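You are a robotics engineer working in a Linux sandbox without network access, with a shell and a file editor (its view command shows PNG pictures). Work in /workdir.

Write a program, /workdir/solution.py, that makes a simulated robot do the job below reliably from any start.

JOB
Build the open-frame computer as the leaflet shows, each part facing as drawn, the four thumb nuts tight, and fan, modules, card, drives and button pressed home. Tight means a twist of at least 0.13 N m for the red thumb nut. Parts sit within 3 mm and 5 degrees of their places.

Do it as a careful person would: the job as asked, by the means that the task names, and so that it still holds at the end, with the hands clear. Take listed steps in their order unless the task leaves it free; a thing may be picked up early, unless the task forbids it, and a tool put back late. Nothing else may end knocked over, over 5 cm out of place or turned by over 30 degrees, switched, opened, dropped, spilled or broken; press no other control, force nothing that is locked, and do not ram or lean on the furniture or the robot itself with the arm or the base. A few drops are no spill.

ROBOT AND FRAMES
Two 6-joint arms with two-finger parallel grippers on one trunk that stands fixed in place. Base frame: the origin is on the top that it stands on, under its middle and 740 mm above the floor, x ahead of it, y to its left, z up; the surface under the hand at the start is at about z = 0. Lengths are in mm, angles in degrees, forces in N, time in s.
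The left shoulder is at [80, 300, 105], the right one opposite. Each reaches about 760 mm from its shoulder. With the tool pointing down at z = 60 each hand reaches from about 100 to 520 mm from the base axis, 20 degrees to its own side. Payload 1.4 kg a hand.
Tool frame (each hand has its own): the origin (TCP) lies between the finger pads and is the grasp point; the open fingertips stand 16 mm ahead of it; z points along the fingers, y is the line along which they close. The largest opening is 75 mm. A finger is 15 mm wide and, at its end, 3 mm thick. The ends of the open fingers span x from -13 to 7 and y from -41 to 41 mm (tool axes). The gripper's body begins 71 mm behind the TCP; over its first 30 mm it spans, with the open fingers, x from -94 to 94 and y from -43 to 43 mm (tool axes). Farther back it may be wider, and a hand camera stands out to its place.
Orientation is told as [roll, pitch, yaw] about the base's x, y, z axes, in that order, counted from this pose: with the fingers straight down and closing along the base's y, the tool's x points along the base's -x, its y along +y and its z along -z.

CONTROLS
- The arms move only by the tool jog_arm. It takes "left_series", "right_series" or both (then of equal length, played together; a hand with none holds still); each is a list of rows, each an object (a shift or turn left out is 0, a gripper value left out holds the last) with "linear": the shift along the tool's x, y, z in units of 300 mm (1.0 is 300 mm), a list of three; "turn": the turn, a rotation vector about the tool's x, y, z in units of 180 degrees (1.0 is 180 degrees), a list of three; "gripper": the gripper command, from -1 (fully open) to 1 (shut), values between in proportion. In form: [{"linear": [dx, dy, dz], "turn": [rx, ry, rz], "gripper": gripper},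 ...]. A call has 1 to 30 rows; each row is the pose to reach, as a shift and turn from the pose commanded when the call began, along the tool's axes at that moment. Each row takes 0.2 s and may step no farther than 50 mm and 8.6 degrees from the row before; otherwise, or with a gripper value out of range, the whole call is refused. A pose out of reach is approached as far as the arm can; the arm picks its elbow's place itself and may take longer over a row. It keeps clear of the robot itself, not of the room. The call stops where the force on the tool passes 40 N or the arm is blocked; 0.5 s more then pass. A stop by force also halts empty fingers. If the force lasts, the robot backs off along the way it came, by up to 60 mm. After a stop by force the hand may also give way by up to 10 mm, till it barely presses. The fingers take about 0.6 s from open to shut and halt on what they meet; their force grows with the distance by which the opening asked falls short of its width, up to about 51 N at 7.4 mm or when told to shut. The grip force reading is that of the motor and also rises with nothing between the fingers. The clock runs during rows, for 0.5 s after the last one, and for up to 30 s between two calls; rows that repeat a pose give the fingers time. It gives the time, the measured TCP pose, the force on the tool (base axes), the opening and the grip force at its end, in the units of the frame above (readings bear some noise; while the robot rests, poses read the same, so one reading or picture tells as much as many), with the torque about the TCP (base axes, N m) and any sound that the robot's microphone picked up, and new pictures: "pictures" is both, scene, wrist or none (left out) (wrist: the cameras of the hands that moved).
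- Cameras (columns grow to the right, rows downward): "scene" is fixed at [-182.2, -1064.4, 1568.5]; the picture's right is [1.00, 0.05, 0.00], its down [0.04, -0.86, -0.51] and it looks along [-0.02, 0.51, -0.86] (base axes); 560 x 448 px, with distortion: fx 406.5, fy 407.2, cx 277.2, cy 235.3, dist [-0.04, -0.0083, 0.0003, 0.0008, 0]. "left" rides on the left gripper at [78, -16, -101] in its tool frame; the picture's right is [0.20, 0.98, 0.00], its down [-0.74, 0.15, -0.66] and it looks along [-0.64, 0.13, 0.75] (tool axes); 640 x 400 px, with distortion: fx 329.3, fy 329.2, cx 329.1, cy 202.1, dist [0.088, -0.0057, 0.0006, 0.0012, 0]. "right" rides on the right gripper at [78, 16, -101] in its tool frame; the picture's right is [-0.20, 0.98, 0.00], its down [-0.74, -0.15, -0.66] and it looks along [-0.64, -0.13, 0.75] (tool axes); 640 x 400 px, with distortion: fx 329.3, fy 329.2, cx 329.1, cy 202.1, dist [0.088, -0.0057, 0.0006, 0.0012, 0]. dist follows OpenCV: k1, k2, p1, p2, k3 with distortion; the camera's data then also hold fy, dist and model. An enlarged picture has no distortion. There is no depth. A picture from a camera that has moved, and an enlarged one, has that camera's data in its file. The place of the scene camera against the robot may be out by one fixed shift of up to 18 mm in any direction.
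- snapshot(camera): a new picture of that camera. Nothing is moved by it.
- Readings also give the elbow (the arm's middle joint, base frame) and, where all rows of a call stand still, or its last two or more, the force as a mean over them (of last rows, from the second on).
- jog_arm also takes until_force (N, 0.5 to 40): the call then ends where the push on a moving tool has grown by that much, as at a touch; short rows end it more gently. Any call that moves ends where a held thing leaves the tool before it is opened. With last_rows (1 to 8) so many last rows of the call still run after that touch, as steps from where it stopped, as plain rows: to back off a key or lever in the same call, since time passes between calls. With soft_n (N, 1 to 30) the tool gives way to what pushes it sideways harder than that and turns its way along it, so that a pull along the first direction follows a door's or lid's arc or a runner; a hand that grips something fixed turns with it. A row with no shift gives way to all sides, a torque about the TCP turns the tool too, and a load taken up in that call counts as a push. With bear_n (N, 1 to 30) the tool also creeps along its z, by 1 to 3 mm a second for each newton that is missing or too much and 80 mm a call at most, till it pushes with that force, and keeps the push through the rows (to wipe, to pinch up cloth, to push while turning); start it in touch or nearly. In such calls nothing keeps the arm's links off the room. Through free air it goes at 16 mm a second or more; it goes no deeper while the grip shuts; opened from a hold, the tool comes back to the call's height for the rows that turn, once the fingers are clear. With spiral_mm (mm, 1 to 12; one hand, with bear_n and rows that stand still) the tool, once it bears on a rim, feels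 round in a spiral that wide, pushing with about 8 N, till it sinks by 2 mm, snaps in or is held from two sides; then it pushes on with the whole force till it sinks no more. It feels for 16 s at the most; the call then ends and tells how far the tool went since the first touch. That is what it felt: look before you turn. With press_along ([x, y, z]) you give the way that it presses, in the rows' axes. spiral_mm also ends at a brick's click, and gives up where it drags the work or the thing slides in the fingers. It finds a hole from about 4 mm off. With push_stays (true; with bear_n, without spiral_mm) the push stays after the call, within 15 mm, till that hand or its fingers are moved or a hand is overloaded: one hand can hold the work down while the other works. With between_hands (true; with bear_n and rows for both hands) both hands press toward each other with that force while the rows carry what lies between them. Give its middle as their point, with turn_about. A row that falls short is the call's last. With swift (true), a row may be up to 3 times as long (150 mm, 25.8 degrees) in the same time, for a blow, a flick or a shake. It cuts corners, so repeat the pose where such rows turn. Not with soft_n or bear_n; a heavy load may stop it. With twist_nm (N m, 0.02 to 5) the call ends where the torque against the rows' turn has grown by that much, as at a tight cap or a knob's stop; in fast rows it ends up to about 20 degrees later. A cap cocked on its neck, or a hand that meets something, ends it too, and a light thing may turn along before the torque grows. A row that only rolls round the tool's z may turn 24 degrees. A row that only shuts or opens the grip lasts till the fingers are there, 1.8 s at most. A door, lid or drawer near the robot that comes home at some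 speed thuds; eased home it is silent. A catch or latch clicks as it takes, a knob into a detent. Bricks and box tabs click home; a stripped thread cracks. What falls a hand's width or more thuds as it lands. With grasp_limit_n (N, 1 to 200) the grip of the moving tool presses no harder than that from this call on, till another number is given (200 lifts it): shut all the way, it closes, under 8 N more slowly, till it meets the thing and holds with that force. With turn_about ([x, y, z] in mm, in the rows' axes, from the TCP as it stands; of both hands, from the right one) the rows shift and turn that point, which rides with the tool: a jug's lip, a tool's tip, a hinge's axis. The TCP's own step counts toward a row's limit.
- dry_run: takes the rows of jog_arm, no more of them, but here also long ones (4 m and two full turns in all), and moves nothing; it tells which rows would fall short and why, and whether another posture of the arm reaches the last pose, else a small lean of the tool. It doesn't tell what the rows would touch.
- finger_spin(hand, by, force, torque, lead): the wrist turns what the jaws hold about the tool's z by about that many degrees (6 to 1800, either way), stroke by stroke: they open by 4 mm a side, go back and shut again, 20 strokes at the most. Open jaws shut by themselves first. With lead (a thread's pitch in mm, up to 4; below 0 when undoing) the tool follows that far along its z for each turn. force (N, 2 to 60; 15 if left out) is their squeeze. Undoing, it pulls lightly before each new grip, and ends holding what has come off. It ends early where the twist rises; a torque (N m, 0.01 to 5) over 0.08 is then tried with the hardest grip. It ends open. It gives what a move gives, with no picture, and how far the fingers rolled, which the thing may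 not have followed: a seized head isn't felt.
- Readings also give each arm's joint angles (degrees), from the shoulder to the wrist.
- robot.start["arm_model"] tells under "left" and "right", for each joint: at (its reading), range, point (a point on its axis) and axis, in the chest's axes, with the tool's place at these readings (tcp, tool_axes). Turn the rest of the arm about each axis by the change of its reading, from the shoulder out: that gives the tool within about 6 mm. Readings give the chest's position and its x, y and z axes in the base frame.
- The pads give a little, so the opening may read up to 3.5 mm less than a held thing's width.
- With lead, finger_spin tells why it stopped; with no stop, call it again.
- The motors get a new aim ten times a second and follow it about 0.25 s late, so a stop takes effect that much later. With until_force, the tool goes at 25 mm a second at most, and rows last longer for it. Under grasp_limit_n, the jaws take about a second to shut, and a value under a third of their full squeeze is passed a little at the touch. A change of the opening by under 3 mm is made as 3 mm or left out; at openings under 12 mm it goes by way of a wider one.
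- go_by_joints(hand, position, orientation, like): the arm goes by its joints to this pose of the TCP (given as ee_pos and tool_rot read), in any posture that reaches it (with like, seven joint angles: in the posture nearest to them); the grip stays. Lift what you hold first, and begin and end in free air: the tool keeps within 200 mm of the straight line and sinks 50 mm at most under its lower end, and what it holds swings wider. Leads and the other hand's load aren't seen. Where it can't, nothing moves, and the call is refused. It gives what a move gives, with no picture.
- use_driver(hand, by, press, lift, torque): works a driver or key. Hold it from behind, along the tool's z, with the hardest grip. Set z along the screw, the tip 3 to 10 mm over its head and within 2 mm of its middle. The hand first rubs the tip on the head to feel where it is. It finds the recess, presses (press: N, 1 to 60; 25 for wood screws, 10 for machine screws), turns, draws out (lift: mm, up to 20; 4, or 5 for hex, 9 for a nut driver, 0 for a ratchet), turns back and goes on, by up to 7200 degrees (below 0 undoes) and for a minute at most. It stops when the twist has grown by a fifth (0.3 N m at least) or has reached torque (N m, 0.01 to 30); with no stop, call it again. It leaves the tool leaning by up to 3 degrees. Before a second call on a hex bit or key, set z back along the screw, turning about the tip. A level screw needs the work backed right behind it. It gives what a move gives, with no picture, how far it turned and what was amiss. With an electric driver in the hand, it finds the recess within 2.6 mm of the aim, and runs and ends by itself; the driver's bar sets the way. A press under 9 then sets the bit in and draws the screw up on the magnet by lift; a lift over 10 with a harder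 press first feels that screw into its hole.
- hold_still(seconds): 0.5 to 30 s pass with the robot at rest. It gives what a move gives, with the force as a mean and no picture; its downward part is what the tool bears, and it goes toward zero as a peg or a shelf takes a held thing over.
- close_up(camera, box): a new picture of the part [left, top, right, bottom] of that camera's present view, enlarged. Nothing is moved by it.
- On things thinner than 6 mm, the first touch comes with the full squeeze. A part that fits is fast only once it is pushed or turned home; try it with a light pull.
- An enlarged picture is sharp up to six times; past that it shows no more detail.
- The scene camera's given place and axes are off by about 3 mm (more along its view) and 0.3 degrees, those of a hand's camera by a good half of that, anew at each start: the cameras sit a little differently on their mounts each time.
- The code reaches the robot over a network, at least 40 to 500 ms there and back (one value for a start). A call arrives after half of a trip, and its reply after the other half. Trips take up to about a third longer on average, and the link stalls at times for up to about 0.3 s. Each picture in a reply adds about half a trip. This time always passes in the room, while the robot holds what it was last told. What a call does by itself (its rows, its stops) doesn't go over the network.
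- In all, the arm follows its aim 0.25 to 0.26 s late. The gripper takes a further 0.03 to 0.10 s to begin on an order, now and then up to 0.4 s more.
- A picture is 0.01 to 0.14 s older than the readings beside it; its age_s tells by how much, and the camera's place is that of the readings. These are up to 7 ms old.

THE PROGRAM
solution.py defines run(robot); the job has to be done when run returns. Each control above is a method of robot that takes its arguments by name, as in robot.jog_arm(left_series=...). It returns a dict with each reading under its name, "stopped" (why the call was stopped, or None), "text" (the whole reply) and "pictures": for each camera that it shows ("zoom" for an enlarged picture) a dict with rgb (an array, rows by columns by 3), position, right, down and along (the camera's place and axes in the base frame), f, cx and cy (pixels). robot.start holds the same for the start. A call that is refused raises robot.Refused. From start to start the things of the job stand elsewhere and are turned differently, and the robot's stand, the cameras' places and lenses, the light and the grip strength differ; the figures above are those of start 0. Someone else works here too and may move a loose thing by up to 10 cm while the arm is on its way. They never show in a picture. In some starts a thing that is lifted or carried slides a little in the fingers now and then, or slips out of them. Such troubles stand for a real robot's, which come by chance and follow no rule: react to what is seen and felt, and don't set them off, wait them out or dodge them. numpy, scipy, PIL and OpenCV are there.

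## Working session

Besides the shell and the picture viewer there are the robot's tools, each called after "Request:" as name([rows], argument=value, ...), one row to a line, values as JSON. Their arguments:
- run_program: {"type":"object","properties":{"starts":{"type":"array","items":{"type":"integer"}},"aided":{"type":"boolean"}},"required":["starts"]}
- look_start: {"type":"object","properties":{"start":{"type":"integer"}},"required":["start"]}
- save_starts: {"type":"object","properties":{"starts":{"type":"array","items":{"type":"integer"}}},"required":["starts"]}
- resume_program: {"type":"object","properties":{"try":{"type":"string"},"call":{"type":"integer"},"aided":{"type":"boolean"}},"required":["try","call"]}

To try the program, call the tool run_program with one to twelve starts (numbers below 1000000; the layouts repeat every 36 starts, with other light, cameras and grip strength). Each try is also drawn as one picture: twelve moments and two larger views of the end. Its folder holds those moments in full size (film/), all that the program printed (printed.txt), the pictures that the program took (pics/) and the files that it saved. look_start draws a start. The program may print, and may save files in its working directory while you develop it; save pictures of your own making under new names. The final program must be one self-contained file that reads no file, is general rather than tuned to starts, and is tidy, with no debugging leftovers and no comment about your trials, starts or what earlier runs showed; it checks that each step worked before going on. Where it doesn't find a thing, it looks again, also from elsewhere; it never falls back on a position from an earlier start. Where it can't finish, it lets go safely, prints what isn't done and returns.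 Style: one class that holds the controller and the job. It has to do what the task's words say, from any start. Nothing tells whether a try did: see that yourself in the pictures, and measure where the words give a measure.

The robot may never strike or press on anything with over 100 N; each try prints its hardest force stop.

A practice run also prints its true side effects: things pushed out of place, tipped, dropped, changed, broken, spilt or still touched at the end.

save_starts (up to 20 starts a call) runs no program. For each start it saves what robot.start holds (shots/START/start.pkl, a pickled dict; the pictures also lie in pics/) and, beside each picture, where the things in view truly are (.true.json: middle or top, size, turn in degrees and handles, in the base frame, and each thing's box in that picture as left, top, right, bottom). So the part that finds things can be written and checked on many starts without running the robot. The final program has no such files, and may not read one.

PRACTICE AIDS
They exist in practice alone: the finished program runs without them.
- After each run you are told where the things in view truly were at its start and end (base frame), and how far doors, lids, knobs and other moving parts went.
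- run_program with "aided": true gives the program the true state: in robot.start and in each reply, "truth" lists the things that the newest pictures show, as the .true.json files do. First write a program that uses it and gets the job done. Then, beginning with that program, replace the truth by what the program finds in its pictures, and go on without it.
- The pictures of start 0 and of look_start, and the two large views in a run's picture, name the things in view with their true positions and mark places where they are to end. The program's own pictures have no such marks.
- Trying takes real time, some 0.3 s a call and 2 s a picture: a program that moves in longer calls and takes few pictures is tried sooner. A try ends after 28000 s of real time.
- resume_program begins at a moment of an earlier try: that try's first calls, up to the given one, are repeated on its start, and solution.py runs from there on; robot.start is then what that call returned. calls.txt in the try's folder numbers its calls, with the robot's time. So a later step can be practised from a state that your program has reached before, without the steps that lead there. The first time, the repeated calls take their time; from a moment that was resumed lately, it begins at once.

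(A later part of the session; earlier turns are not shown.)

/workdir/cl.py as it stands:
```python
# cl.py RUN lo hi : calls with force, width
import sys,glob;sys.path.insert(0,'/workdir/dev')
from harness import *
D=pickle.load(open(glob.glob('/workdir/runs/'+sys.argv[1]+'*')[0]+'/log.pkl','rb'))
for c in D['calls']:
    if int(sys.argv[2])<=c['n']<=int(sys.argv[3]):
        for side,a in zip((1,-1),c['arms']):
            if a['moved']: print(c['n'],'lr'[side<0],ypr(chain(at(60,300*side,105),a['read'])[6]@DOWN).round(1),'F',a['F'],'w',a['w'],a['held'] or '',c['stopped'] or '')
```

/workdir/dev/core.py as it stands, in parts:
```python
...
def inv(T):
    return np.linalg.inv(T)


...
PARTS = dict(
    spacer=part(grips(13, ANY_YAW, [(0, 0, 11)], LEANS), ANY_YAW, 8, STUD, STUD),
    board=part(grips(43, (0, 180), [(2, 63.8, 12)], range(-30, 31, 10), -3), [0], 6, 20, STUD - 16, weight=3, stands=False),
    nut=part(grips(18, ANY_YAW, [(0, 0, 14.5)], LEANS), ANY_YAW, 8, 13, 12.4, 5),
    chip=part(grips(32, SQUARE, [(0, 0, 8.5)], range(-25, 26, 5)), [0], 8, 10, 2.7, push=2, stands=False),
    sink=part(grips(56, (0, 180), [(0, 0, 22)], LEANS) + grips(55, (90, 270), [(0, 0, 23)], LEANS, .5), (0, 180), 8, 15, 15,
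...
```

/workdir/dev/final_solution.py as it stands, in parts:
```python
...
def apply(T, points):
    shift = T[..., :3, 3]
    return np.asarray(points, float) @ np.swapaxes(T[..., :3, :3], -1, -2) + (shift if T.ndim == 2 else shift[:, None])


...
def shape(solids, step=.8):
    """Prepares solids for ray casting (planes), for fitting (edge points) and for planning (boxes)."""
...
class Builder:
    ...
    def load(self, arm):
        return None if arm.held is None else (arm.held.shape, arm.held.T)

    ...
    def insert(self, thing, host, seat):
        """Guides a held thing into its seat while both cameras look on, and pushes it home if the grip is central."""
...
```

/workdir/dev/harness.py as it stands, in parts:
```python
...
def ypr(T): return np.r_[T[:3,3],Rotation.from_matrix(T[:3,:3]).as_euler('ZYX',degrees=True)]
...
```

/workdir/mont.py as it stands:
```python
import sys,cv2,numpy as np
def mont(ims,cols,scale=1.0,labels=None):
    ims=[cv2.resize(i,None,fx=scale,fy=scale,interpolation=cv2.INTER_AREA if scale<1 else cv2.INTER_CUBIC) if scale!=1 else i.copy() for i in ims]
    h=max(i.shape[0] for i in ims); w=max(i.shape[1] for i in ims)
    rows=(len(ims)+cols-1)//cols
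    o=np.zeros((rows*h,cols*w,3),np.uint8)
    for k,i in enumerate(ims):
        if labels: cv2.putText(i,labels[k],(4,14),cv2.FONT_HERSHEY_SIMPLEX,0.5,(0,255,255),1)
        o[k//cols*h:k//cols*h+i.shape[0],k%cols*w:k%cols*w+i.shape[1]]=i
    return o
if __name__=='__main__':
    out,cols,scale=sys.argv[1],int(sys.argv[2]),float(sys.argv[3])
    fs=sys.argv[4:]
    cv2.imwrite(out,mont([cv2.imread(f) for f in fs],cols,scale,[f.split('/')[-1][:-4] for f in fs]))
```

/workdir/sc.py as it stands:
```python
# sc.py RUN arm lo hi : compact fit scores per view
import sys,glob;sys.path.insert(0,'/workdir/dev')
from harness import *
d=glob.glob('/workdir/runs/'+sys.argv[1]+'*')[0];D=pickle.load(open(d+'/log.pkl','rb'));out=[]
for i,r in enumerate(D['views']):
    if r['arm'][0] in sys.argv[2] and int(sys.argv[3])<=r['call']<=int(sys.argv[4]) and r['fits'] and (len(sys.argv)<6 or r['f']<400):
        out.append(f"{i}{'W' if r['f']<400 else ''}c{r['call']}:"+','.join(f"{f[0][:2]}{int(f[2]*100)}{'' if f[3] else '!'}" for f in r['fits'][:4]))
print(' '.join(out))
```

```bash
cd /workdir; grep -n "CHECKPOINT module" runs/041_start64/log.txt; awk '/CHECKPOINT module/{c++} c>=1' runs/041_start64/log.txt | head -50 | cut -c1-260
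```

```text
240:[1302 2414s 1731r] CHECKPOINT module
318:[1540 2826s 2093r] CHECKPOINT module
[1302 2414s 1731r] CHECKPOINT module
[1302 2414s 1731r] WAY module [492. 393. -77.] 3.2 [('left', 102, [0, 0, 26, 0, -10, 0])] 
  # 1304 every row is in reach
  # 1307 every row is in reach
module: it is not where it was seen
  # 1316 every row is in reach
[1318 2445s 1751r] WAY module [514. 304. 104.] 5.6 [('left', 104, [0, 0, 26, 0, 0, 0])] 
  # 1320 every row is in reach
module: the fingers missed it
[1334 2475s 1765r] WAY module [512. 306. 103.] 8.8 [('left', 106, [0, 0, 26, 0, 10, 0])] 
  # 1336 every row is in reach
  KEY 1350 left hand would fall short row 25 (row 25: joint 6 at its end (1 is at the shoulder); short by 13.0 mm and 194.0 degrees; another posture of the arm reaches the last pose)
  # 1350 left hand would fall short: row 25 (row 25: joint 6 at its end (1 is at the shoulder); short by 13.0 mm and 194.0 degrees; another posture of the arm reaches the last pose)
  # 1354 every row is in reach
[1379 2553s 1820r]   settled module [ 1.9   0.74 12.5   0.59 -0.44  0.24] F [0.4, 0.1, -0.8] w 4.7 v361
[1382 2557s 1827r]   dipped module [ 0.24  0.69  3.96  0.01 -2.94 -0.17] F [-1.4, 2.4, 5.3] w 4.7 v363
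[1383 2562s 1830r]   pressed module [-5.97 -0.54 -0.82 -0.99 -0.28 -0.04] F [-1.3, 3.6, 27.9] w 4.7 v363
[1385 2566s 1834r]   pressed module [-7.55 -1.83 -1.8  -1.22  0.13 -0.02] F [0.8, 2.3, 32.9] w 4.7 v363
[1388 2568s 1840r]   down module [-5.31  1.78  0.08  1.01  3.83  0.22] F [1.2, -0.5, 3.0] w 4.7 v365
[1418 2620s 1886r]   settled module [ 1.83  1.21 13.11  2.47 -2.78  0.17] F [0.0, -0.4, -0.8] w 4.7 v377
[1421 2622s 1892r]   dipped module [ 0.16 -0.99  6.04  1.16 -1.1   0.11] F [-1.5, -0.2, 7.1] w 4.7 v379
[1422 2627s 1895r]   pressed module [-1.98 -2.52  5.67  0.4   0.09  0.2 ] F [-0.1, 0.8, 33.8] w 4.7 v379
[1424 2631s 1898r]   pressed module [-3.39 -3.02  5.23 -0.01  0.54  0.12] F [0.0, 1.2, 37.2] w 4.7 v379
[1427 2633s 1903r]   down module [-0.19 -0.51  6.32  0.54 -0.63 -0.22] F [-1.5, 0.5, 4.8] w 4.7 v381
  # 1429 every row is in reach
[1459 2687s 1948r]   settled module [ 2.07  1.74 12.55 -1.76  0.48  0.11] F [0.0, -1.3, -1.2] w 4.7 v393
[1462 2690s 1953r]   dipped module [-2.25  1.46 10.36 -0.96  3.59  0.15] F [-0.6, -0.4, 6.5] w 4.7 v395
[1463 2695s 1956r]   pressed module [-1.35  0.7  10.61 -1.16  3.72  0.1 ] F [0.3, 2.1, 9.4] w 4.7 v395
[1466 2696s 1961r]   felt module [-2.89  1.49 11.01 -1.    4.27  0.17] F [-0.3, 1.2, 5.3] w 4.7 v397
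[1467 2701s 1964r]   pressed module [-1.46  0.98 10.62 -1.    4.13  0.03] F [1.7, 1.0, 8.8] w 4.5 v397
[1470 2703s 1970r]   felt module [-3.04  1.4  11.35 -1.01  4.43  0.14] F [-0.2, 1.3, 6.3] w 4.5 v399
[1500 2753s 2010r]   settled module [ 7.14  3.92 16.27  2.16 -4.65 -0.05] F [0.6, -1.2, 0.0] w 4.5 v411
[1503 2756s 2016r]   dipped module [ 2.46  1.7   9.44  0.28 -1.51  0.05] F [0.4, -2.3, 11.4] w 4.5 v413
[1504 2760s 2019r]   pressed module [-2.    1.47 10.44 -0.36  0.15  0.05] F [0.9, -2.5, 11.9] w 4.5 v413
[1507 2762s 2025r]   felt module [ 2.83  1.05  2.37 -0.71 -7.41 -0.4 ] F [0.9, -2.2, 9.0] w 4.5 v415
[1508 2767s 2027r]   pressed module [ 2.37  0.16  1.72 -1.24 -6.92 -0.57] F [0.4, 1.2, 35.6] w 4.5 v415
  STOP 1510 jog_arm stopped in row 8 (left hand): the arm was blocked; the commanded pose is now the measured one
[1512 2772s 2035r]   down module [ 2.23  1.6   2.19 -1.   -7.15 -0.82] F [0.3, -2.1, 4.5] w 4.5 v417
  KEY 1513 left hand out of reach, approached as far as the arm can row 1 (row 1: joint 4 at its end (1 is at the shoulder); short by 28.0 mm and 0.0 degrees)
  # 1513 left hand out of reach, approached as far as the arm can: row 1 (row 1: joint 4 at its end (1 is at the shoulder); short by 28.0 mm and 0.0 degrees)
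module: the robot refuses: it found no way there; nothing moved
[1515 2779s 2042r] WAY module [221. 128. -89.] 12.5 [('left', 106, [0, 0, 26, 0, 10, 0]), ('right', 214, [-54, 0, 17, 180, 0, 180]), ('left', 98, [0, 0, 26, 0, -30, 0])] 
  KEY 1516 left hand out of reach, approached as far as the arm can row 1 (row 1: joint 4 at its end (1 is at the shoulder); short by 28.0 mm and 0.0 degrees)
  # 1516 left hand out of reach, approached as far as the arm can: row 1 (row 1: joint 4 at its end (1 is at the shoulder); short by 28.0 mm and 0.0 degrees)
module: the robot refuses: it found no way there; nothing moved
[1518 2786s 2049r] WAY module [221. 128. -89.] 14.6 [('left', 106, [0, 0, 26, 0, 10, 0]), ('right', 212, [-54, 0, 17, 180, 20, 180]), ('left', 96, [0, 0, 26, 0, -40, 0])] 
  KEY 1519 left hand out of reach, approached as far as the arm can row 1 (row 1: joint 4 at its end (1 is at the shoulder); short by 28.0 mm and 0.0 degrees)
  # 1519 left hand out of reach, approached as far as the arm can: row 1 (row 1: joint 4 at its end (1 is at the shoulder); short by 28.0 mm and 0.0 degrees)
module: the robot refuses: it found no way there; nothing moved
[1521 2791s 2055r] WAY module [220. 128. -89.] 16.1 [('left', 106, [0, 0, 26, 0, 10, 0]), ('right', 258, [-54, 0, 22, 180, -70, 180]), ('left', 240, [54, 0, 17, 180, 40, 180]), ('right', 109, [0, 0, 26, 180, -20, 0])] 
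```

```bash
cd /workdir; awk '/CHECKPOINT button/{c++} c>=1' runs/041_start61/log.txt | head -60 | cut -c1-200; cat see.py
```

```text
[1639 2932s 2191r] CHECKPOINT button
[1639 2932s 2191r] WAY drive [ 412.  707. -100.] 5.2 [('left', 64, [0, 0, 88, 90, -50, 0])] 
  # 1641 every row is in reach
  # 1656 every row is in reach
  # 1660 every row is in reach
[1694 3025s 2266r]   settled drive [ 2.71  4.94 34.02  0.76 -0.01  0.2 ] F [0.6, 0.5, -1.1] w 6.1 v469
[1697 3028s 2271r]   dipped drive [ 5.27 11.85 34.51  0.79  0.39  0.45] F [-5.0, 2.7, 6.6] w 6.1 v471
[1698 3032s 2273r]   pressed drive [ 6.32 13.02 34.96  1.11  0.18  0.44] F [-2.1, 1.3, 11.7] w 6.1 v471
[1701 3033s 2278r]   felt drive [ 4.76 12.59 34.34  0.84  0.5   0.47] F [-5.6, 3.6, 6.8] w 6.1 v473
[1702 3038s 2280r]   pressed drive [ 6.61 13.7  34.78  1.13  0.27  0.39] F [-2.1, 1.1, 10.3] w 6.1 v473
[1705 3039s 2284r]   felt drive [ 5.   13.29 34.42  0.86  0.54  0.55] F [-2.9, 1.9, 6.9] w 6.1 v475
[1738 3088s 2337r]   settled drive [ 2.34  2.58 34.16  0.7  -0.28 -0.03] F [0.8, -0.5, -0.9] w 6.1 v487
[1741 3091s 2342r]   dipped drive [ 5.32 12.63 34.8   1.39 -0.06  0.43] F [-4.8, 2.0, 5.8] w 6.1 v489
[1742 3096s 2345r]   pressed drive [ 7.12 12.9  34.58  1.5  -0.15  0.28] F [-2.5, 1.0, 9.8] w 6.1 v489
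[1745 3097s 2349r]   felt drive [ 5.23 13.26 34.66  1.24  0.13  0.48] F [-3.1, 1.5, 5.7] w 6.1 v491
[1746 3102s 2352r]   pressed drive [ 6.68 13.31 34.87  1.49 -0.04  0.35] F [-1.5, 0.0, 9.0] w 6.1 v491
[1749 3103s 2356r]   felt drive [ 5.15 13.7  34.58  1.24  0.18  0.53] F [-1.4, 1.6, 6.1] w 6.1 v493
  # 1751 every row is in reach
[1785 3157s 2406r]   settled drive [ 1.67  3.39 34.18  0.62 -0.12  0.2 ] F [0.5, -0.9, -0.3] w 6.1 v505
[1788 3160s 2411r]   dipped drive [ 4.01 10.28 34.51  0.59  0.23  0.46] F [-5.0, 3.8, 7.1] w 6.1 v507
[1789 3164s 2413r]   pressed drive [ 5.41 10.67 34.48  0.76  0.14  0.37] F [-2.2, 1.8, 10.6] w 6.1 v507
[1792 3166s 2417r]   felt drive [ 4.41 10.61 34.42  0.63  0.38  0.35] F [-3.2, 1.0, 7.5] w 6.1 v509
[1793 3170s 2419r]   pressed drive [ 5.18 11.24 34.29  0.77  0.27  0.37] F [-2.3, 1.0, 10.8] w 6.1 v509
[1796 3172s 2422r]   felt drive [ 4.34 11.07 34.43  0.67  0.45  0.37] F [-1.6, 0.9, 5.8] w 6.1 v511
[1829 3218s 2463r]   settled drive [-0.47  2.51 34.27  0.54  0.37 -0.06] F [-0.3, 0.7, -0.7] w 6.1 v523
[1832 3220s 2468r]   dipped drive [-1.41  5.13 28.14 -0.29  1.72  0.02] F [-3.2, 2.1, 5.7] w 6.1 v525
[1833 3225s 2470r]   pressed drive [-0.5   5.64 27.8  -0.31  1.7  -0.25] F [-2.1, 0.9, 9.2] w 6.1 v525
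[1836 3226s 2474r]   felt drive [-1.72  5.6  27.93 -0.42  1.91 -0.06] F [-2.2, 2.8, 3.6] w 6.1 v527
[1837 3230s 2476r]   pressed drive [ 0.67  5.17 27.47 -0.46  1.8  -0.35] F [-2.2, 3.0, 9.4] w 6.1 v527
[1840 3232s 2480r]   felt drive [-1.57  2.35 28.91 -3.8   2.05 -0.3 ] F [-3.4, 2.5, 5.7] w 6.1 v529
[1869 3273s 2520r]   settled drive [-0.64  2.59 33.76  0.41  0.1  -0.25] F [-0.2, 0.1, -0.6] w 6.1 v541
[1872 3276s 2526r]   dipped drive [-1.79  6.92 30.04 -0.15  1.34  0.12] F [-3.3, 3.0, 6.2] w 6.1 v543
[1873 3280s 2528r]   pressed drive [ 0.22  7.57 29.28 -0.08  1.41 -0.14] F [-0.5, 1.3, 8.3] w 6.1 v543
[1876 3281s 2532r]   felt drive [-1.6   7.64 29.78 -0.2   1.7   0.11] F [-1.6, 1.0, 5.8] w 6.1 v545
[1877 3286s 2535r]   pressed drive [-0.01  7.45 29.38 -0.15  1.53 -0.02] F [-0.3, 1.8, 7.9] w 6.1 v545
[1880 3287s 2538r]   felt drive [-2.19  8.17 29.49 -0.3   1.71  0.23] F [-1.2, 1.5, 5.1] w 6.1 v547
drive: it does not go in
[1883 3294s 2543r] WAY drive [359. 151. -89.] 5.4 [('left', 64, [0, 0, 88, 90, -50, 0])] 
  # 1885 every row is in reach
  # 1889 every row is in reach
  # 1892 every row is in reach
[1927 3366s 2614r]   settled drive [ 2.08  4.13 34.76  0.09 -0.08  0.19] F [-0.3, 0.2, -1.1] w 6.1 v559
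[1930 3369s 2619r]   dipped drive [ 6.71 13.49 35.53  0.72  0.15  0.52] F [-4.2, 3.5, 6.9] w 6.1 v561
[1931 3373s 2622r]   pressed drive [ 7.48 14.12 35.41  0.77  0.16  0.59] F [-1.5, 0.9, 10.6] w 6.1 v561
[1934 3375s 2626r]   felt drive [ 6.98 14.39 35.44  0.54  0.45  0.54] F [-4.2, 2.8, 5.6] w 6.1 v563
[1935 3379s 2628r]   pressed drive [ 7.43 14.98 35.27  0.71  0.27  0.59] F [-0.8, 0.3, 11.3] w 6.1 v563
[1938 3380s 2632r]   felt drive [ 6.26 15.32 35.25  0.49  0.48  0.69] F [-2.8, 1.9, 6.9] w 6.1 v565
[1971 3429s 2679r]   settled drive [ 2.83  3.54 34.87  0.56  0.03  0.22] F [0.6, 0.8, -1.5] w 6.1 v577
[1974 3432s 2684r]   dipped drive [ 5.95 13.26 35.38  1.08  0.43  0.8 ] F [-4.2, 3.2, 6.1] w 6.1 v579
[1975 3436s 2686r]   pressed drive [ 6.88 13.42 35.15  1.22  0.32  0.77] F [-0.8, 1.1, 10.3] w 6.1 v579
[1978 3438s 2690r]   felt drive [ 5.94 13.78 35.35  1.08  0.57  0.77] F [-2.8, 1.5, 5.8] w 6.1 v581
[1979 3442s 2693r]   pressed drive [ 7.22 13.54 34.96  1.16  0.4   0.65] F [0.6, 1.8, 10.0] w 6.1 v581
[1982 3443s 2697r]   felt drive [ 5.51 14.57 35.01  1.04  0.61  0.92] F [-2.7, 1.1, 4.6] w 6.1 v583
  # 1984 every row is in reach
[2018 3497s 2754r]   settled drive [ 2.88  3.13 34.75  0.82 -0.06  0.07] F [0.1, -0.1, -0.9] w 6.1 v595
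[2021 3500s 2758r]   dipped drive [ 6.02 13.26 35.34  1.56  0.19  0.68] F [-5.1, 3.0, 7.5] w 6.1 v597
[2022 3503s 2761r]   pressed drive [ 7.24 13.86 34.68  1.49  0.28  0.64] F [-1.9, 1.0, 8.7] w 6.1 v597
[2025 3505s 2764r]   felt drive [ 6.2  15.06 35.18  1.52  0.44  0.82] F [-3.7, 2.8, 5.6] w 6.1 v599
[2026 3509s 2766r]   pressed drive [ 7.22 14.   34.77  1.47  0.38  0.6 ] F [-2.1, 1.3, 9.4] w 6.1 v599
[2029 3510s 2770r]   felt drive [ 6.24 15.34 35.09  1.5   0.51  0.81] F [-3.2, 1.2, 5.8] w 6.1 v601
# see.py RUN cols scale ids...  (ids: n, a-b; 'c' prefix picks by call range; plain=1 env hides overlay)
import sys,glob;sys.path.insert(0,'/workdir/dev')
from harness import *
from mont import mont
D=pickle.load(open(glob.glob('/workdir/runs/'+sys.argv[1]+'*')[0]+'/log.pkl','rb'));ids=[];V=D['views']
for a in sys.argv[4:]:
    if a[0]=='c': lo,hi=map(int,a[1:].split('-'));ids+=[i for i,r in enumerate(V) if lo<=r['call']<=hi]
    elif a[0]=='-': ids+=list(range(len(V)))[int(a):]
    else: ids+=list(range(int(a.split('-')[0]),int(a.split('-')[-1])+1))
ims=[];lab=[]
for i in ids:
    r=V[i];v=load_view(r);items=[(SHAPES[f[0]],f[1]) for f in r['fits']] if not os.environ.get('all') else v.scene[1:]
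    ims.append(np.ascontiguousarray(overlay(v,[] if os.environ.get('plain') else items,v.scene)[::-1,::-1]));lab.append(f"{i} c{r['call']} {r['arm'][0]} "+' '.join(f"{f[0][:4]}{f[2]:.2f}{'' if f[3] else '!'}" for f in r['fits'][:5]))
cv2.imwrite('/tmp/m.png',mont(ims,int(sys.argv[2]),float(sys.argv[3]),lab))
```

```bash
cd /workdir; python see.py 041_start64 4 0.6 c1302-1352; python sc.py 2>&1 | tail -1; python - <<'E'
import sys;sys.path.insert(0,'/workdir/dev')
from harness import *
D=pickle.load(open('/workdir/runs/041_start64/log.pkl','rb'))
for i,r in enumerate(D['views']):
    if 1255<=r['call']<=1352: print(i,r['call'],r['arm'],[(f[0],round(f[2],2),f[3]) for f in r['fits'] if 'module' in f[0]],r.get('spots',''),[ypr(T)[:4].round().tolist() for k,T in r['things'] if k=='module'])
E
```

```text
IndexError: list index out of range
317 1255 left []  [[531.0, 402.0, 4.0, -77.0], [492.0, 393.0, 4.0, -77.0]]
318 1260 left [('module_stand', 0.74, True), ('module', 0.7, True), ('module', 0.78, True)]  [[531.0, 402.0, 4.0, -77.0], [492.0, 393.0, 4.0, -77.0]]
319 1261 left [('module', 0.75, True)]  [[531.0, 402.0, 4.0, -77.0], [492.0, 393.0, 4.0, -77.0]]
320 1263 left [('module', 0.73, True)]  [[531.0, 402.0, 4.0, -77.0], [492.0, 393.0, 4.0, -77.0]]
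321 1265 left [('module', 0.64, True)]  [[531.0, 402.0, 4.0, -77.0], [492.0, 393.0, 4.0, -77.0]]
322 1272 left [('module', 0.61, True)]  [[531.0, 402.0, 24.0, -77.0], [492.0, 393.0, 4.0, -77.0]]
323 1279 left [('module', 0.8, True)]  [[238.0, 133.0, 60.0, -88.0], [492.0, 393.0, 4.0, -77.0]]
324 1280 right [('module', 0.62, True)]  [[238.0, 133.0, 60.0, -88.0], [492.0, 393.0, 4.0, -77.0]]
325 1281 left [('module', 0.82, True)]  [[238.0, 133.0, 60.0, -88.0], [492.0, 393.0, 4.0, -77.0]]
326 1282 right [('module', 0.74, True)]  [[238.0, 133.0, 60.0, -88.0], [492.0, 393.0, 4.0, -77.0]]
327 1284 left [('module', 0.8, True)]  [[239.0, 132.0, 48.0, -89.0], [492.0, 393.0, 4.0, -77.0]]
328 1285 right [('module', 0.75, True)]  [[239.0, 132.0, 48.0, -89.0], [492.0, 393.0, 4.0, -77.0]]
329 1290 left [('module', 0.81, True)]  [[241.0, 130.0, 48.0, -88.0], [492.0, 393.0, 4.0, -77.0]]
330 1291 right [('module', 0.76, True)]  [[241.0, 130.0, 48.0, -88.0], [492.0, 393.0, 4.0, -77.0]]
331 1293 left [('module', 0.77, True)]  [[239.0, 132.0, 40.0, -88.0], [492.0, 393.0, 4.0, -77.0]]
332 1294 right [('module', 0.75, True)]  [[239.0, 132.0, 40.0, -88.0], [492.0, 393.0, 4.0, -77.0]]
333 1297 left [('module', 0.75, True)]  [[239.0, 134.0, 34.0, -88.0], [492.0, 393.0, 4.0, -77.0]]
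334 1298 right [('module', 0.49, True)]  [[239.0, 134.0, 34.0, -88.0], [492.0, 393.0, 4.0, -77.0]]
335 1301 left [('module', 0.84, True)]  [[239.0, 133.0, 35.0, -88.0], [492.0, 393.0, 4.0, -77.0]]
336 1302 right [('module', 0.83, True)]  [[239.0, 132.0, 34.0, -88.0], [492.0, 393.0, 4.0, -77.0]]
337 1310 left [('module_stand', 0.76, True), ('module', 0.64, False)]  [[240.0, 133.0, 34.0, -88.0], [492.0, 393.0, 4.0, -77.0]]
338 1311 left [('module', 0.79, False)]  [[240.0, 133.0, 34.0, -88.0], [492.0, 393.0, 4.0, -77.0]]
339 1312 left [('module', 0.73, False)]  [[240.0, 133.0, 34.0, -88.0], [492.0, 393.0, 4.0, -77.0]]
340 1318 left [('module', 0.58, True)] [('module', 0.7336769170511257, 0.1912093467888012, array([511., 396.])), ('module', 0.7334576884354624, 0.5835963939489032, array([509., 307.]))] [[240.0, 133.0, 34.0, -88.0]]
341 1323 left [('module_stand', 0.31, False), ('module', 0.23, False)]  [[240.0, 133.0, 34.0, -88.0], [512.0, 306.0, 4.0, 103.0]]
342 1324 left [('module', 0.36, True)]  [[239.0, 133.0, 34.0, -88.0], [512.0, 306.0, 4.0, 103.0]]
343 1326 left [('module', 0.31, False)]  [[239.0, 133.0, 34.0, -88.0], [512.0, 306.0, 4.0, 103.0]]
344 1328 left [('module', 0.34, False)]  [[239.0, 133.0, 34.0, -88.0], [512.0, 306.0, 4.0, 103.0]]
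345 1339 left [('module_stand', 0.34, False), ('module', 0.33, False)]  [[239.0, 133.0, 34.0, -88.0], [512.0, 306.0, 4.0, 103.0]]
346 1340 left [('module', 0.38, True)]  [[239.0, 133.0, 34.0, -88.0], [512.0, 306.0, 4.0, 103.0]]
347 1342 left [('module', 0.42, True)]  [[239.0, 133.0, 34.0, -88.0], [512.0, 306.0, 4.0, 103.0]]
348 1345 left [('module', 0.4, True)]  [[239.0, 133.0, 34.0, -88.0], [512.0, 306.0, 4.0, 103.0]]
349 1348 left [('module', 0.18, False)]  [[239.0, 133.0, 34.0, -88.0], [513.0, 308.0, 21.0, 103.0]]
```

View /tmp/m.png

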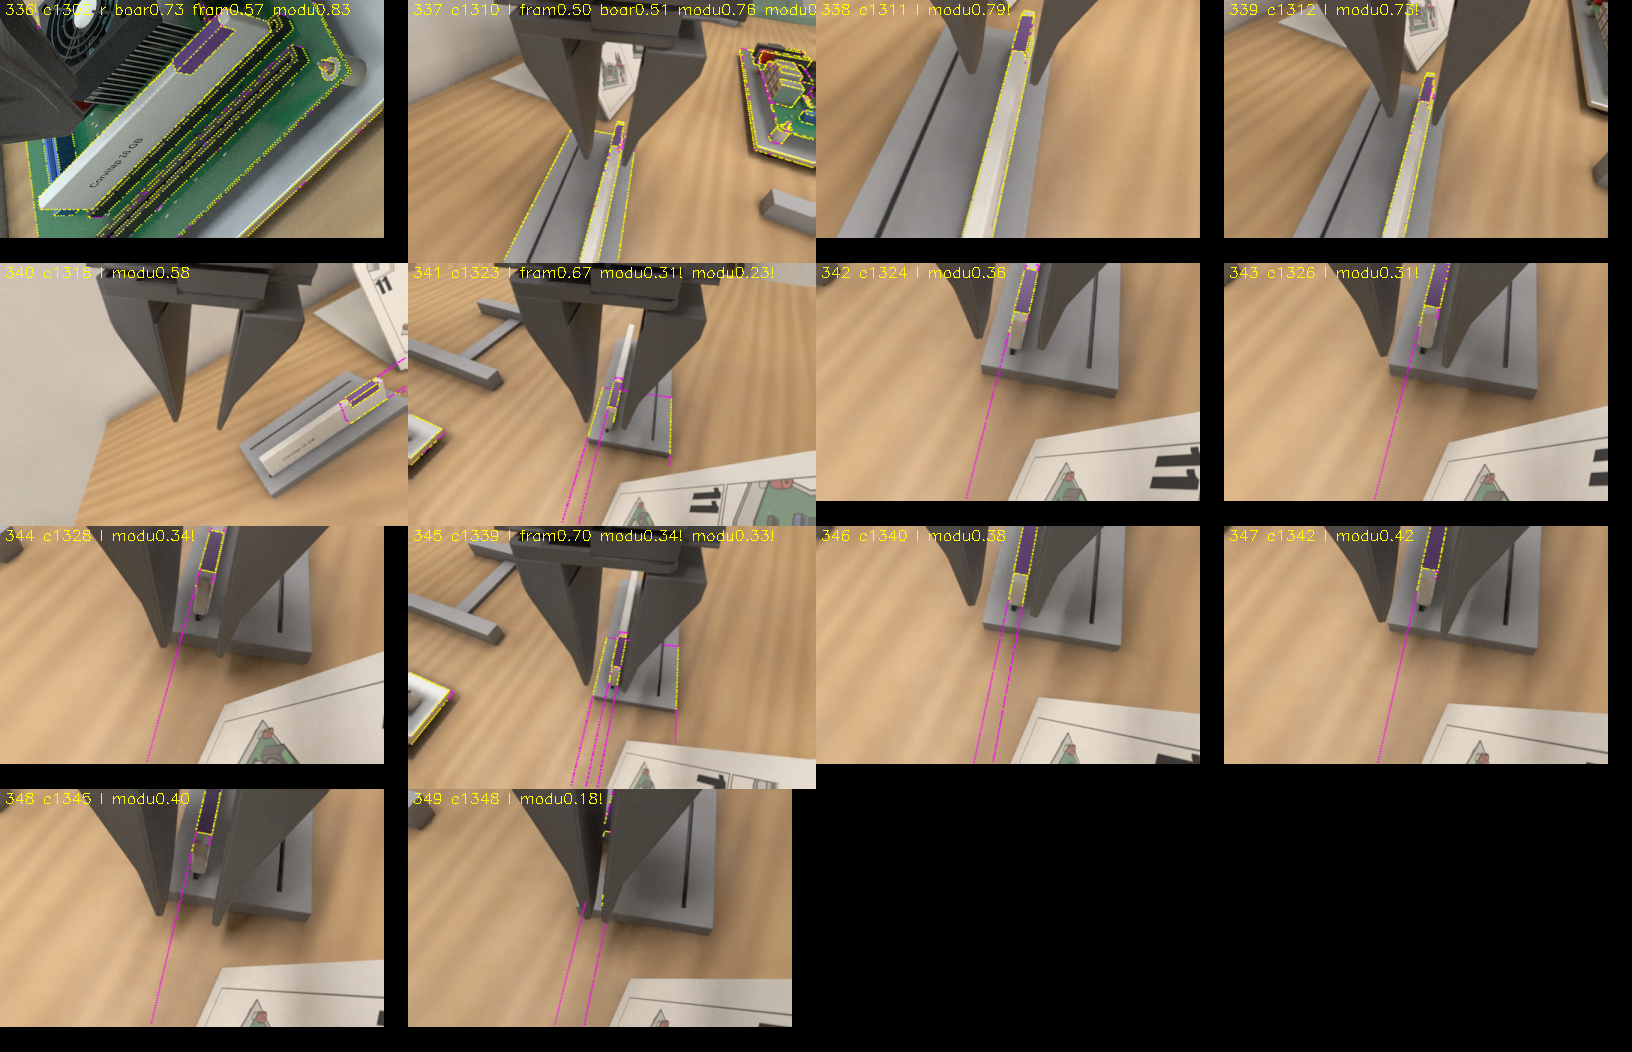

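```bash
cd /workdir; python see.py 041_start61 3 0.8 456-459 470 471; awk '/CHECKPOINT button/{c++} c>=1' runs/041_start61/log.txt | grep -E "WAY|^drive|DONE|STOP" | cut -c1-200
```

```text
[1639 2932s 2191r] WAY drive [ 412.  707. -100.] 5.2 [('left', 64, [0, 0, 88, 90, -50, 0])] 
drive: it does not go in
[1883 3294s 2543r] WAY drive [359. 151. -89.] 5.4 [('left', 64, [0, 0, 88, 90, -50, 0])] 
drive: it does not go in
[2120 3638s 2907r] WAY drive [357. 150. -89.] 7.7 [('left', 64, [0, 0, 88, 90, -50, 0])] 
drive: it does not go in
[2357 3992s 3268r] WAY drive [358. 150. -89.] 9.8 [('left', 64, [0, 0, 88, 90, -50, 0])] 
  STOP 2449 jog_arm stopped in row 8 (left hand): the arm was blocked; the commanded pose is now the measured one
  STOP 2490 jog_arm stopped in row 8 (left hand): the arm was blocked; the commanded pose is now the measured one
  STOP 2529 jog_arm stopped in row 8 (left hand): the arm was blocked; the commanded pose is now the measured one
  STOP 2568 jog_arm stopped in row 8 (left hand): the arm was blocked; the commanded pose is now the measured one
drive: it does not go in
[2573 4318s 3665r] WAY drive [357. 143. -89.] 11.2 [('left', 64, [0, 0, 88, 90, -50, 0]), ('right', 164, [0, 0, 18, -90, 0, -180]), ('left', 102, [0, 12, 88, 90, -10, 0])] 
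[2657 4461s 3776r] DONE drive est [ 0.53 -0.13  0.89 -0.14 -0.38 -0.06] true [array([ 3.87, -2.59,  0.07, -1.07])] True
[2657 4461s 3776r] WAY drive [418. 747. -99.] 9.6 [('left', 30, [0, -12, 88, 90, -70, 0])] 
drive: it does not go in
[2845 4737s 4076r] WAY drive [359. 113. -89.] 7.5 [('left', 30, [0, -12, 88, 90, -70, 0])] 
drive: it does not go in
[3011 4966s 4368r] WAY drive [358. 110. -89.] 9.6 [('left', 30, [0, -12, 88, 90, -70, 0])] 
drive: it does not go in
[3182 5198s 4661r] WAY drive [358. 112. -88.] 11.6 [('left', 30, [0, -12, 88, 90, -70, 0])] 
drive: it does not go in
[3343 5420s 4922r] WAY drive [358. 111. -89.] 13.7 [('left', 30, [0, -12, 88, 90, -70, 0])] 
drive: it does not go in
[3531 5672s 5214r] WAY drive [359. 109. -89.] 10.6 [('left', 30, [0, -12, 88, 90, -70, 0]), ('right', 163, [0, 0, 18, 90, -20, 180]), ('left', 72, [0, 0, 88, 90, -10, 0])] 
[3624 5833s 5333r] DONE drive est [ 0.59  0.04  0.91  0.04 -0.41 -0.4 ] true [array([ 3.25, -3.69,  0.04, -1.21])] True
```

View /tmp/m.png

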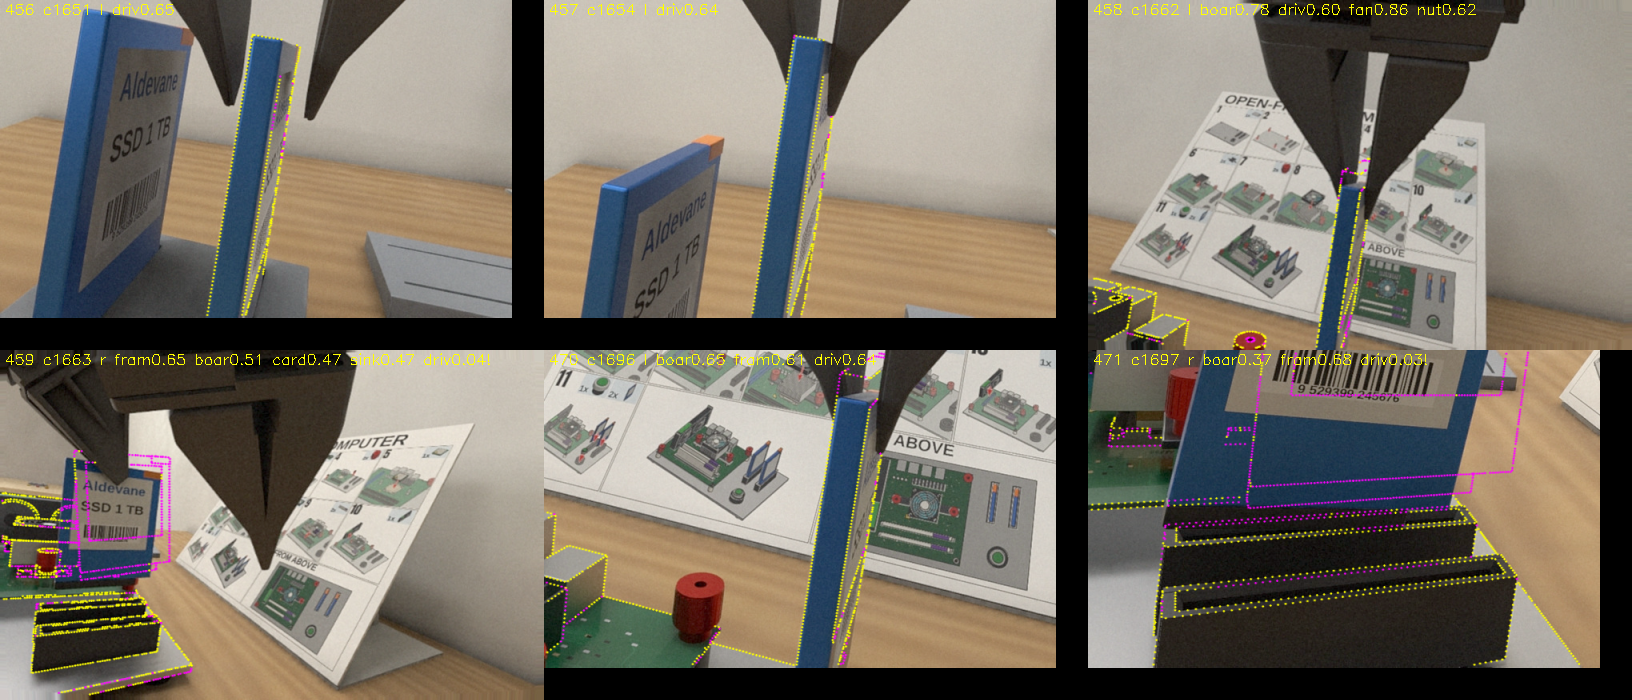

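```bash
cd /workdir; python see.py 041_start61 4 0.6 c2657-2690; python cl.py 041_start61 1650 1662 | cut -c1-170
```

```text
1650 l [407.2 711.1 111.7 -13.8 -53.8   2.6] F [-0.5, -2.4, -1.3] w 20.8  
1652 l [407.4 711.  111.9 -13.9 -53.8   2.6] F [0.5, 0.2, 0.3] w 6.1  
1653 l [407.3 712.5 151.6 -15.3 -54.1   4.6] F [-0.7, -5.4, -3.0] w 6.1 drive 
1657 l [345.2 140.8 156.4   1.2 -49.4  -4.6] F [2.4, -1.4, 1.2] w 6.1 drive 
1658 l [346.  141.  155.8   1.6 -49.7  -5.1] F [0.1, 1.6, -0.4] w 6.1 drive 
1661 r [384.  -20.6 130.9  75.2 -41.7 -22.2] F [-0.5, -1.1, -1.6] w 0.0  
```

View /tmp/m.png

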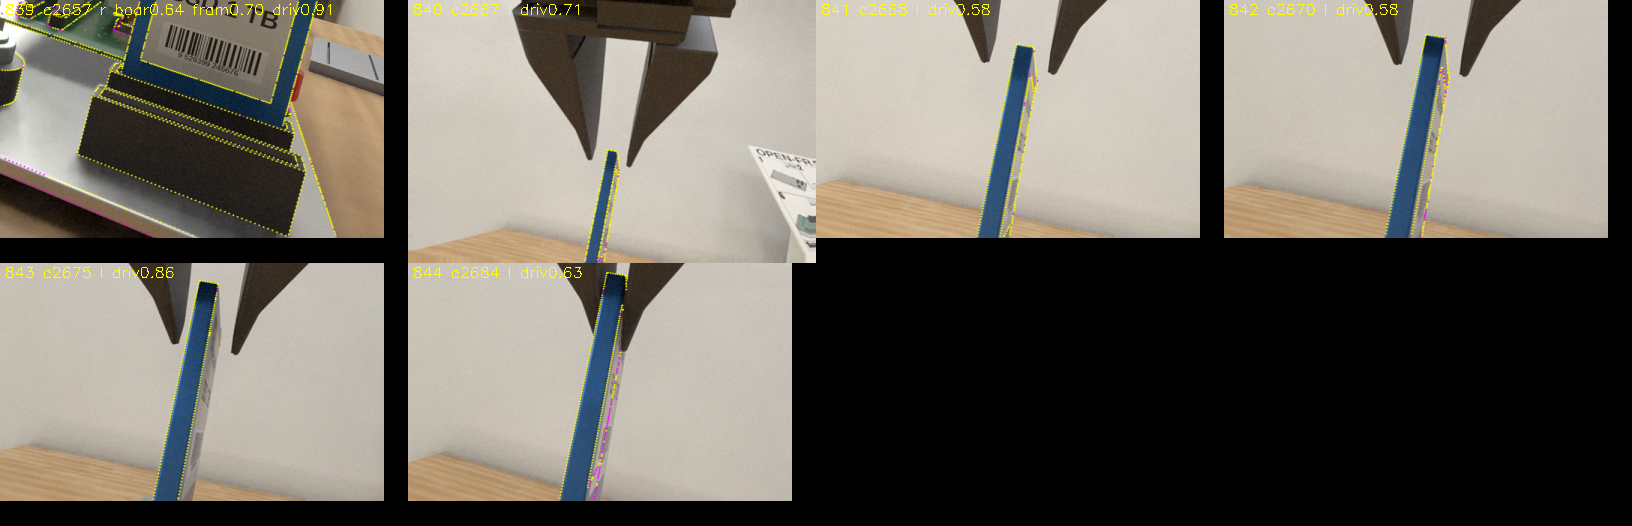

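```bash
cd /workdir; python see.py 041_start61 4 0.6 845-852; awk '/CHECKPOINT drive/{c++} c>=1' runs/041_start61/log.txt | head -22 | cut -c1-200; python cl.py 041_start61 2675 2700 | cut -c1-170
```

```text
[2657 4461s 3776r] CHECKPOINT drive
[2657 4461s 3776r] WAY drive [418. 747. -99.] 9.6 [('left', 30, [0, -12, 88, 90, -70, 0])] 
  # 2659 every row is in reach
  # 2663 every row is in reach
  # 2686 every row is in reach
  # 2690 every row is in reach
[2709 4555s 3838r]   settled drive [ 1.58  1.1  31.63  0.   -0.34  0.05] F [0.1, 0.1, -1.1] w 6.1 v854
[2712 4559s 3844r]   dipped drive [ 0.64  4.73 27.41  0.02  0.81  0.52] F [-4.0, 2.9, 5.4] w 6.1 v856
[2713 4563s 3846r]   pressed drive [ 2.41  3.42 26.18 -0.1   0.83  0.3 ] F [-3.0, 2.9, 8.8] w 6.1 v856
[2716 4565s 3851r]   felt drive [ 1.14  4.78 27.48  0.01  1.03  0.52] F [-2.4, 3.4, 4.7] w 6.1 v858
[2717 4569s 3854r]   pressed drive [ 1.57  4.56 26.12 -0.12  0.98  0.39] F [-2.3, 2.9, 7.9] w 6.1 v858
[2720 4570s 3859r]   felt drive [ 1.02  5.17 27.45  0.05  1.17  0.59] F [-2.1, 2.4, 3.6] w 6.1 v860
[2734 4588s 3885r]   settled drive [ 1.35  0.69 28.56 -0.46 -0.05  0.07] F [0.2, 0.8, -2.2] w 6.1 v868
[2737 4593s 3892r]   dipped drive [ 0.47  4.37 27.48 -0.15  0.64  0.8 ] F [-2.7, 1.7, 5.0] w 6.1 v870
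[2738 4597s 3895r]   pressed drive [ 1.81  3.76 26.26 -0.31  0.68  0.5 ] F [-1.8, 2.6, 8.5] w 6.1 v870
[2741 4598s 3899r]   felt drive [ 0.08  5.19 27.27 -0.21  0.85  0.83] F [-2.1, 1.6, 3.6] w 6.1 v872
[2742 4602s 3902r]   pressed drive [ 2.57  3.31 26.42 -0.35  0.76  0.4 ] F [-1.5, 2.3, 6.7] w 6.1 v872
[2745 4603s 3906r]   felt drive [ 0.67  5.08 27.49 -0.23  0.96  0.76] F [-2.7, 3.2, 3.7] w 6.1 v874
  # 2747 every row is in reach
[2761 4624s 3935r]   settled drive [ 1.33  1.   31.06 -0.22 -0.63 -0.02] F [-0.4, 0.4, -1.3] w 6.1 v882
[2764 4629s 3941r]   dipped drive [ 4.28  7.34 29.7   0.45 -0.47  0.84] F [-2.7, 2.6, 3.3] w 6.1 v884
[2765 4633s 3943r]   pressed drive [ 5.    6.81 28.89  0.36 -0.41  0.74] F [-1.3, 1.3, 5.9] w 6.1 v884
2676 l [396.7 751.2 112.4 -14.4 -72.3   3.5] F [-1.3, -2.2, 0.0] w 21.1  
2677 l [398.5 754.5 114.4 -14.  -72.6   3.7] F [-0.3, 1.5, 0.0] w 21.1  
2678 l [398.9 752.9 114.3 -10.9 -72.6   0.6] F [0.2, 2.3, -0.2] w 21.1  
2679 l [399.6 752.8 113.4  -9.9 -72.3  -0.2] F [0.2, -0.6, -0.5] w 21.1  
2680 l [399.7 752.8 113.9  -7.5 -72.3  -2.5] F [0.6, -1.0, -0.8] w 21.1  
2681 l [397.9 751.1 112.5  -7.1 -72.1  -3.1] F [0.2, -1.5, 0.2] w 21.1  
2682 l [398.2 751.4 112.6  -7.6 -72.1  -2.5] F [-0.8, -0.5, 0.4] w 6.1  
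2683 l [397.7 750.7 143.8  -6.3 -72.   -3.8] F [0.7, 3.6, 0.1] w 6.1 drive 
2687 l [ 436.   208.1  363.  -119.1  -87.   105.6] F [1.1, 0.6, 3.3] w 6.1 drive 
2688 l [329.8 102.7 145.5   1.1 -65.1  -5.6] F [1.5, -0.4, -0.2] w 6.1 drive 
2691 r [340.  -72.4 156.6  72.7 -48.2  18.6] F [-1.0, -0.3, 0.7] w 0.0  
2692 r [340.4 -72.8 156.8  72.7 -48.2  18.5] F [-1.1, 0.2, -2.5] w 0.0  
2697 l [328.2 101.  134.7   5.3 -65.4  -7.2] F [-0.7, 0.9, -0.2] w 6.1 drive 
2700 l [328.3 102.3 133.6   5.9 -65.1  -7.4] F [0.1, -0.3, -0.6] w 6.1 drive 
```

View /tmp/m.png

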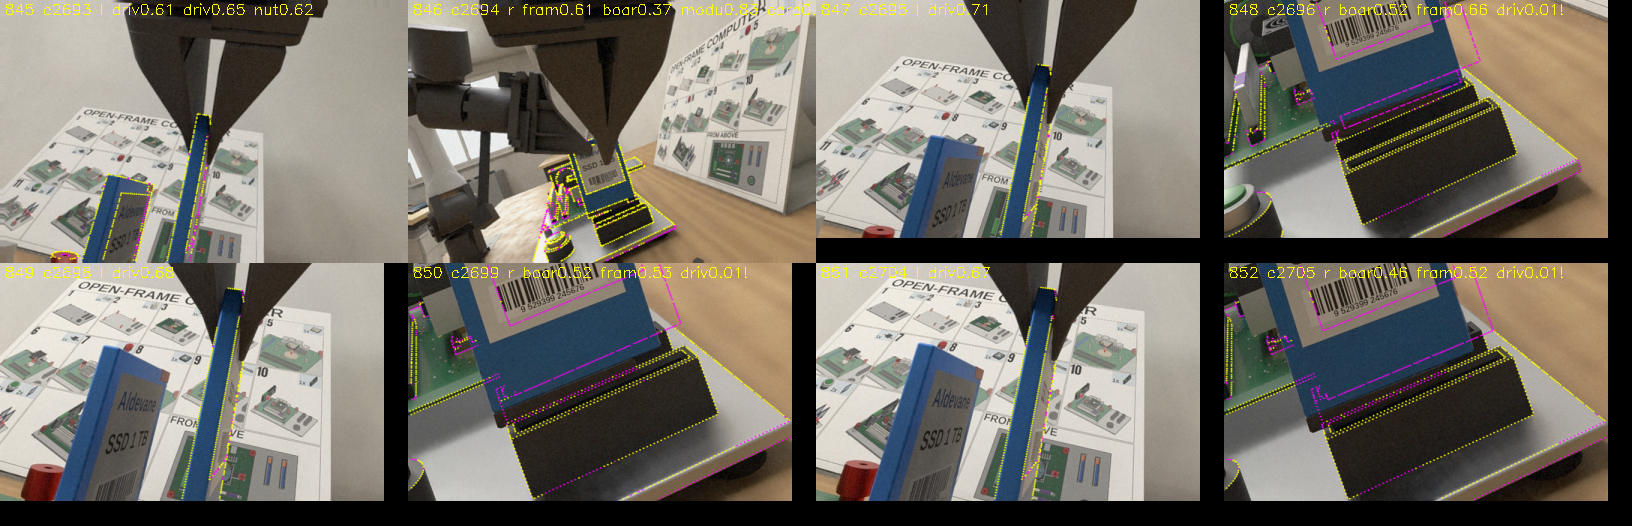

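```bash
cd /workdir; cat > scores.py <<'E'
import sys,glob;sys.path.insert(0,'/workdir/dev')
from harness import *
S={}
for d in sorted(sum((glob.glob('/workdir/runs/'+p+'*') for p in sys.argv[1:]),[])):
    D=pickle.load(open(d+'/log.pkl','rb'));C=D['calls'];ns=np.array([c['n'] for c in C])
    for i,r in enumerate(D['views']):
        if not r['fits'] or r['f']<372 and r['f']>368 or 'spots' in r: continue
        k,M,sc,good,prior=r['fits'][-1]
        if k not in PARTS or prior is None: continue
        c=C[np.searchsorted(ns,r['call'])-1];side=int(r['arm']=='right');W=r['camera']@M
        fr=[T for kk,T in r['things'] if kk=='frame'][0];on=np.abs(apply(inv(fr),W[:3,3])[:2]/[175,100]).max()<1
        mode='own' if c['arms'][side]['held']==k else 'partner' if c['arms'][1-side]['held']==k else 'seat' if on else 'source'
        if k=='board' and mode in('seat',): continue
        S.setdefault((k,mode),[]).append((sc,good,d[-2:],i))
for key in sorted(S):
    a=np.array([x[0] for x in S[key]]);g=np.array([x[1] for x in S[key]])
    print(key,len(a),np.percentile(a,[0,5,25,50,90]).round(2),'bad',(~g).sum(),' '.join(f'{x[2]}:{x[3]}={x[0]:.2f}' for x in sorted(S[key])[:4] if x[0]<.45))
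E
python scores.py 040 041
```

```text
('board', 'own') 59 [0.59 0.6  0.64 0.69 0.71] bad 0 
('board', 'partner') 52 [0.52 0.55 0.66 0.68 0.72] bad 0 
('board', 'source') 21 [0.6  0.6  0.65 0.69 0.74] bad 0 
('button', 'own') 59 [0.65 0.67 0.69 0.7  0.74] bad 0 
('button', 'partner') 53 [0.58 0.6  0.63 0.66 0.75] bad 0 
('button', 'seat') 20 [0.68 0.7  0.72 0.75 0.79] bad 0 
('button', 'source') 18 [0.68 0.71 0.73 0.75 0.77] bad 0 
('card', 'own') 55 [0.48 0.5  0.63 0.65 0.76] bad 0 
('card', 'partner') 64 [0.35 0.39 0.48 0.56 0.68] bad 0 63:353=0.35 63:349=0.35 63:351=0.35 63:347=0.39
('card', 'seat') 11 [0.45 0.46 0.54 0.67 0.72] bad 0 60:407=0.45
('card', 'source') 18 [0.53 0.59 0.66 0.7  0.74] bad 0 
('chip', 'own') 52 [0.62 0.65 0.73 0.74 0.79] bad 0 
('chip', 'partner') 45 [0.51 0.52 0.6  0.64 0.76] bad 0 
('chip', 'seat') 14 [0.64 0.64 0.68 0.73 0.79] bad 0 
('chip', 'source') 27 [0.63 0.64 0.73 0.78 0.81] bad 0 
('drive', 'own') 475 [0.46 0.6  0.63 0.66 0.69] bad 0 
('drive', 'partner') 463 [0.01 0.02 0.04 0.07 0.82] bad 312 61:1112=0.01 61:866=0.01 61:1082=0.01 61:1080=0.01
('drive', 'seat') 41 [0.38 0.64 0.68 0.71 0.87] bad 0 62:478=0.38
('drive', 'source') 36 [0.58 0.59 0.63 0.66 0.81] bad 0 
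('fan', 'own') 60 [0.5  0.52 0.63 0.66 0.69] bad 0 
('fan', 'partner') 53 [0.04 0.59 0.63 0.65 0.74] bad 1 62:305=0.04
('fan', 'seat') 22 [0.62 0.65 0.67 0.69 0.75] bad 0 
('fan', 'source') 21 [0.56 0.61 0.64 0.66 0.71] bad 0 
('module', 'own') 126 [0.1  0.41 0.62 0.75 0.86] bad 4 64:384=0.10 64:349=0.18 64:380=0.30 64:376=0.34
('module', 'partner') 87 [0.21 0.26 0.37 0.64 0.76] bad 21 64:413=0.21 64:381=0.23 64:411=0.25 64:379=0.25
('module', 'seat') 30 [0.64 0.68 0.75 0.8  0.85] bad 0 
('module', 'source') 47 [0.31 0.37 0.73 0.79 0.84] bad 4 64:343=0.31 64:344=0.34 64:342=0.36 64:346=0.38
('nut', 'own') 195 [0.68 0.73 0.77 0.81 0.86] bad 0 
('nut', 'partner') 151 [0.59 0.64 0.76 0.83 0.91] bad 0 
('nut', 'seat') 226 [0.33 0.67 0.77 0.8  0.86] bad 1 57:281=0.33 61:252=0.39
('nut', 'source') 84 [0.74 0.76 0.78 0.81 0.83] bad 0 
('sink', 'own') 56 [0.35 0.44 0.49 0.54 0.6 ] bad 0 61:226=0.35 61:224=0.41 61:216=0.42
('sink', 'partner') 43 [0.22 0.3  0.36 0.55 0.65] bad 10 63:232=0.22 64:219=0.27 63:228=0.30 63:220=0.30
('sink', 'seat') 13 [0.4  0.49 0.55 0.58 0.65] bad 0 61:228=0.40
('sink', 'source') 24 [0.47 0.47 0.52 0.55 0.62] bad 0 
('spacer', 'own') 233 [0.47 0.52 0.58 0.64 0.78] bad 0 
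('spacer', 'partner') 174 [0.   0.12 0.55 0.67 0.85] bad 20 57:60=0.00 57:62=0.00 57:50=0.00 57:44=0.00
('spacer', 'seat') 59 [0.6  0.63 0.69 0.75 0.87] bad 0 
('spacer', 'source') 95 [0.   0.65 0.75 0.8  0.87] bad 2 62:35=0.00 62:36=0.00
```

```bash
cd /workdir; python see.py 040_start57 2 0.6 44 60; cp /tmp/m.png /tmp/m1.png; python see.py 041_start63 2 0.6 220 232; cp /tmp/m.png /tmp/m2.png;  python see.py 041_start63 2 0.6 349 353; cp /tmp/m.png /tmp/m3.png; python see.py 041_start62 2 0.6 304 305; cp /tmp/m.png /tmp/m4.png; python - <<'E'
import cv2,numpy as np
a=[cv2.imread(f'/tmp/m{i}.png') for i in (1,2,3,4)];h=min(x.shape[0] for x in a);w=min(x.shape[1] for x in a);a=[x[:h,:w] for x in a]
cv2.imwrite('/tmp/m.png',np.vstack([np.hstack(a[:2]),np.hstack(a[2:])]))
E
```

```text
(no output)
```

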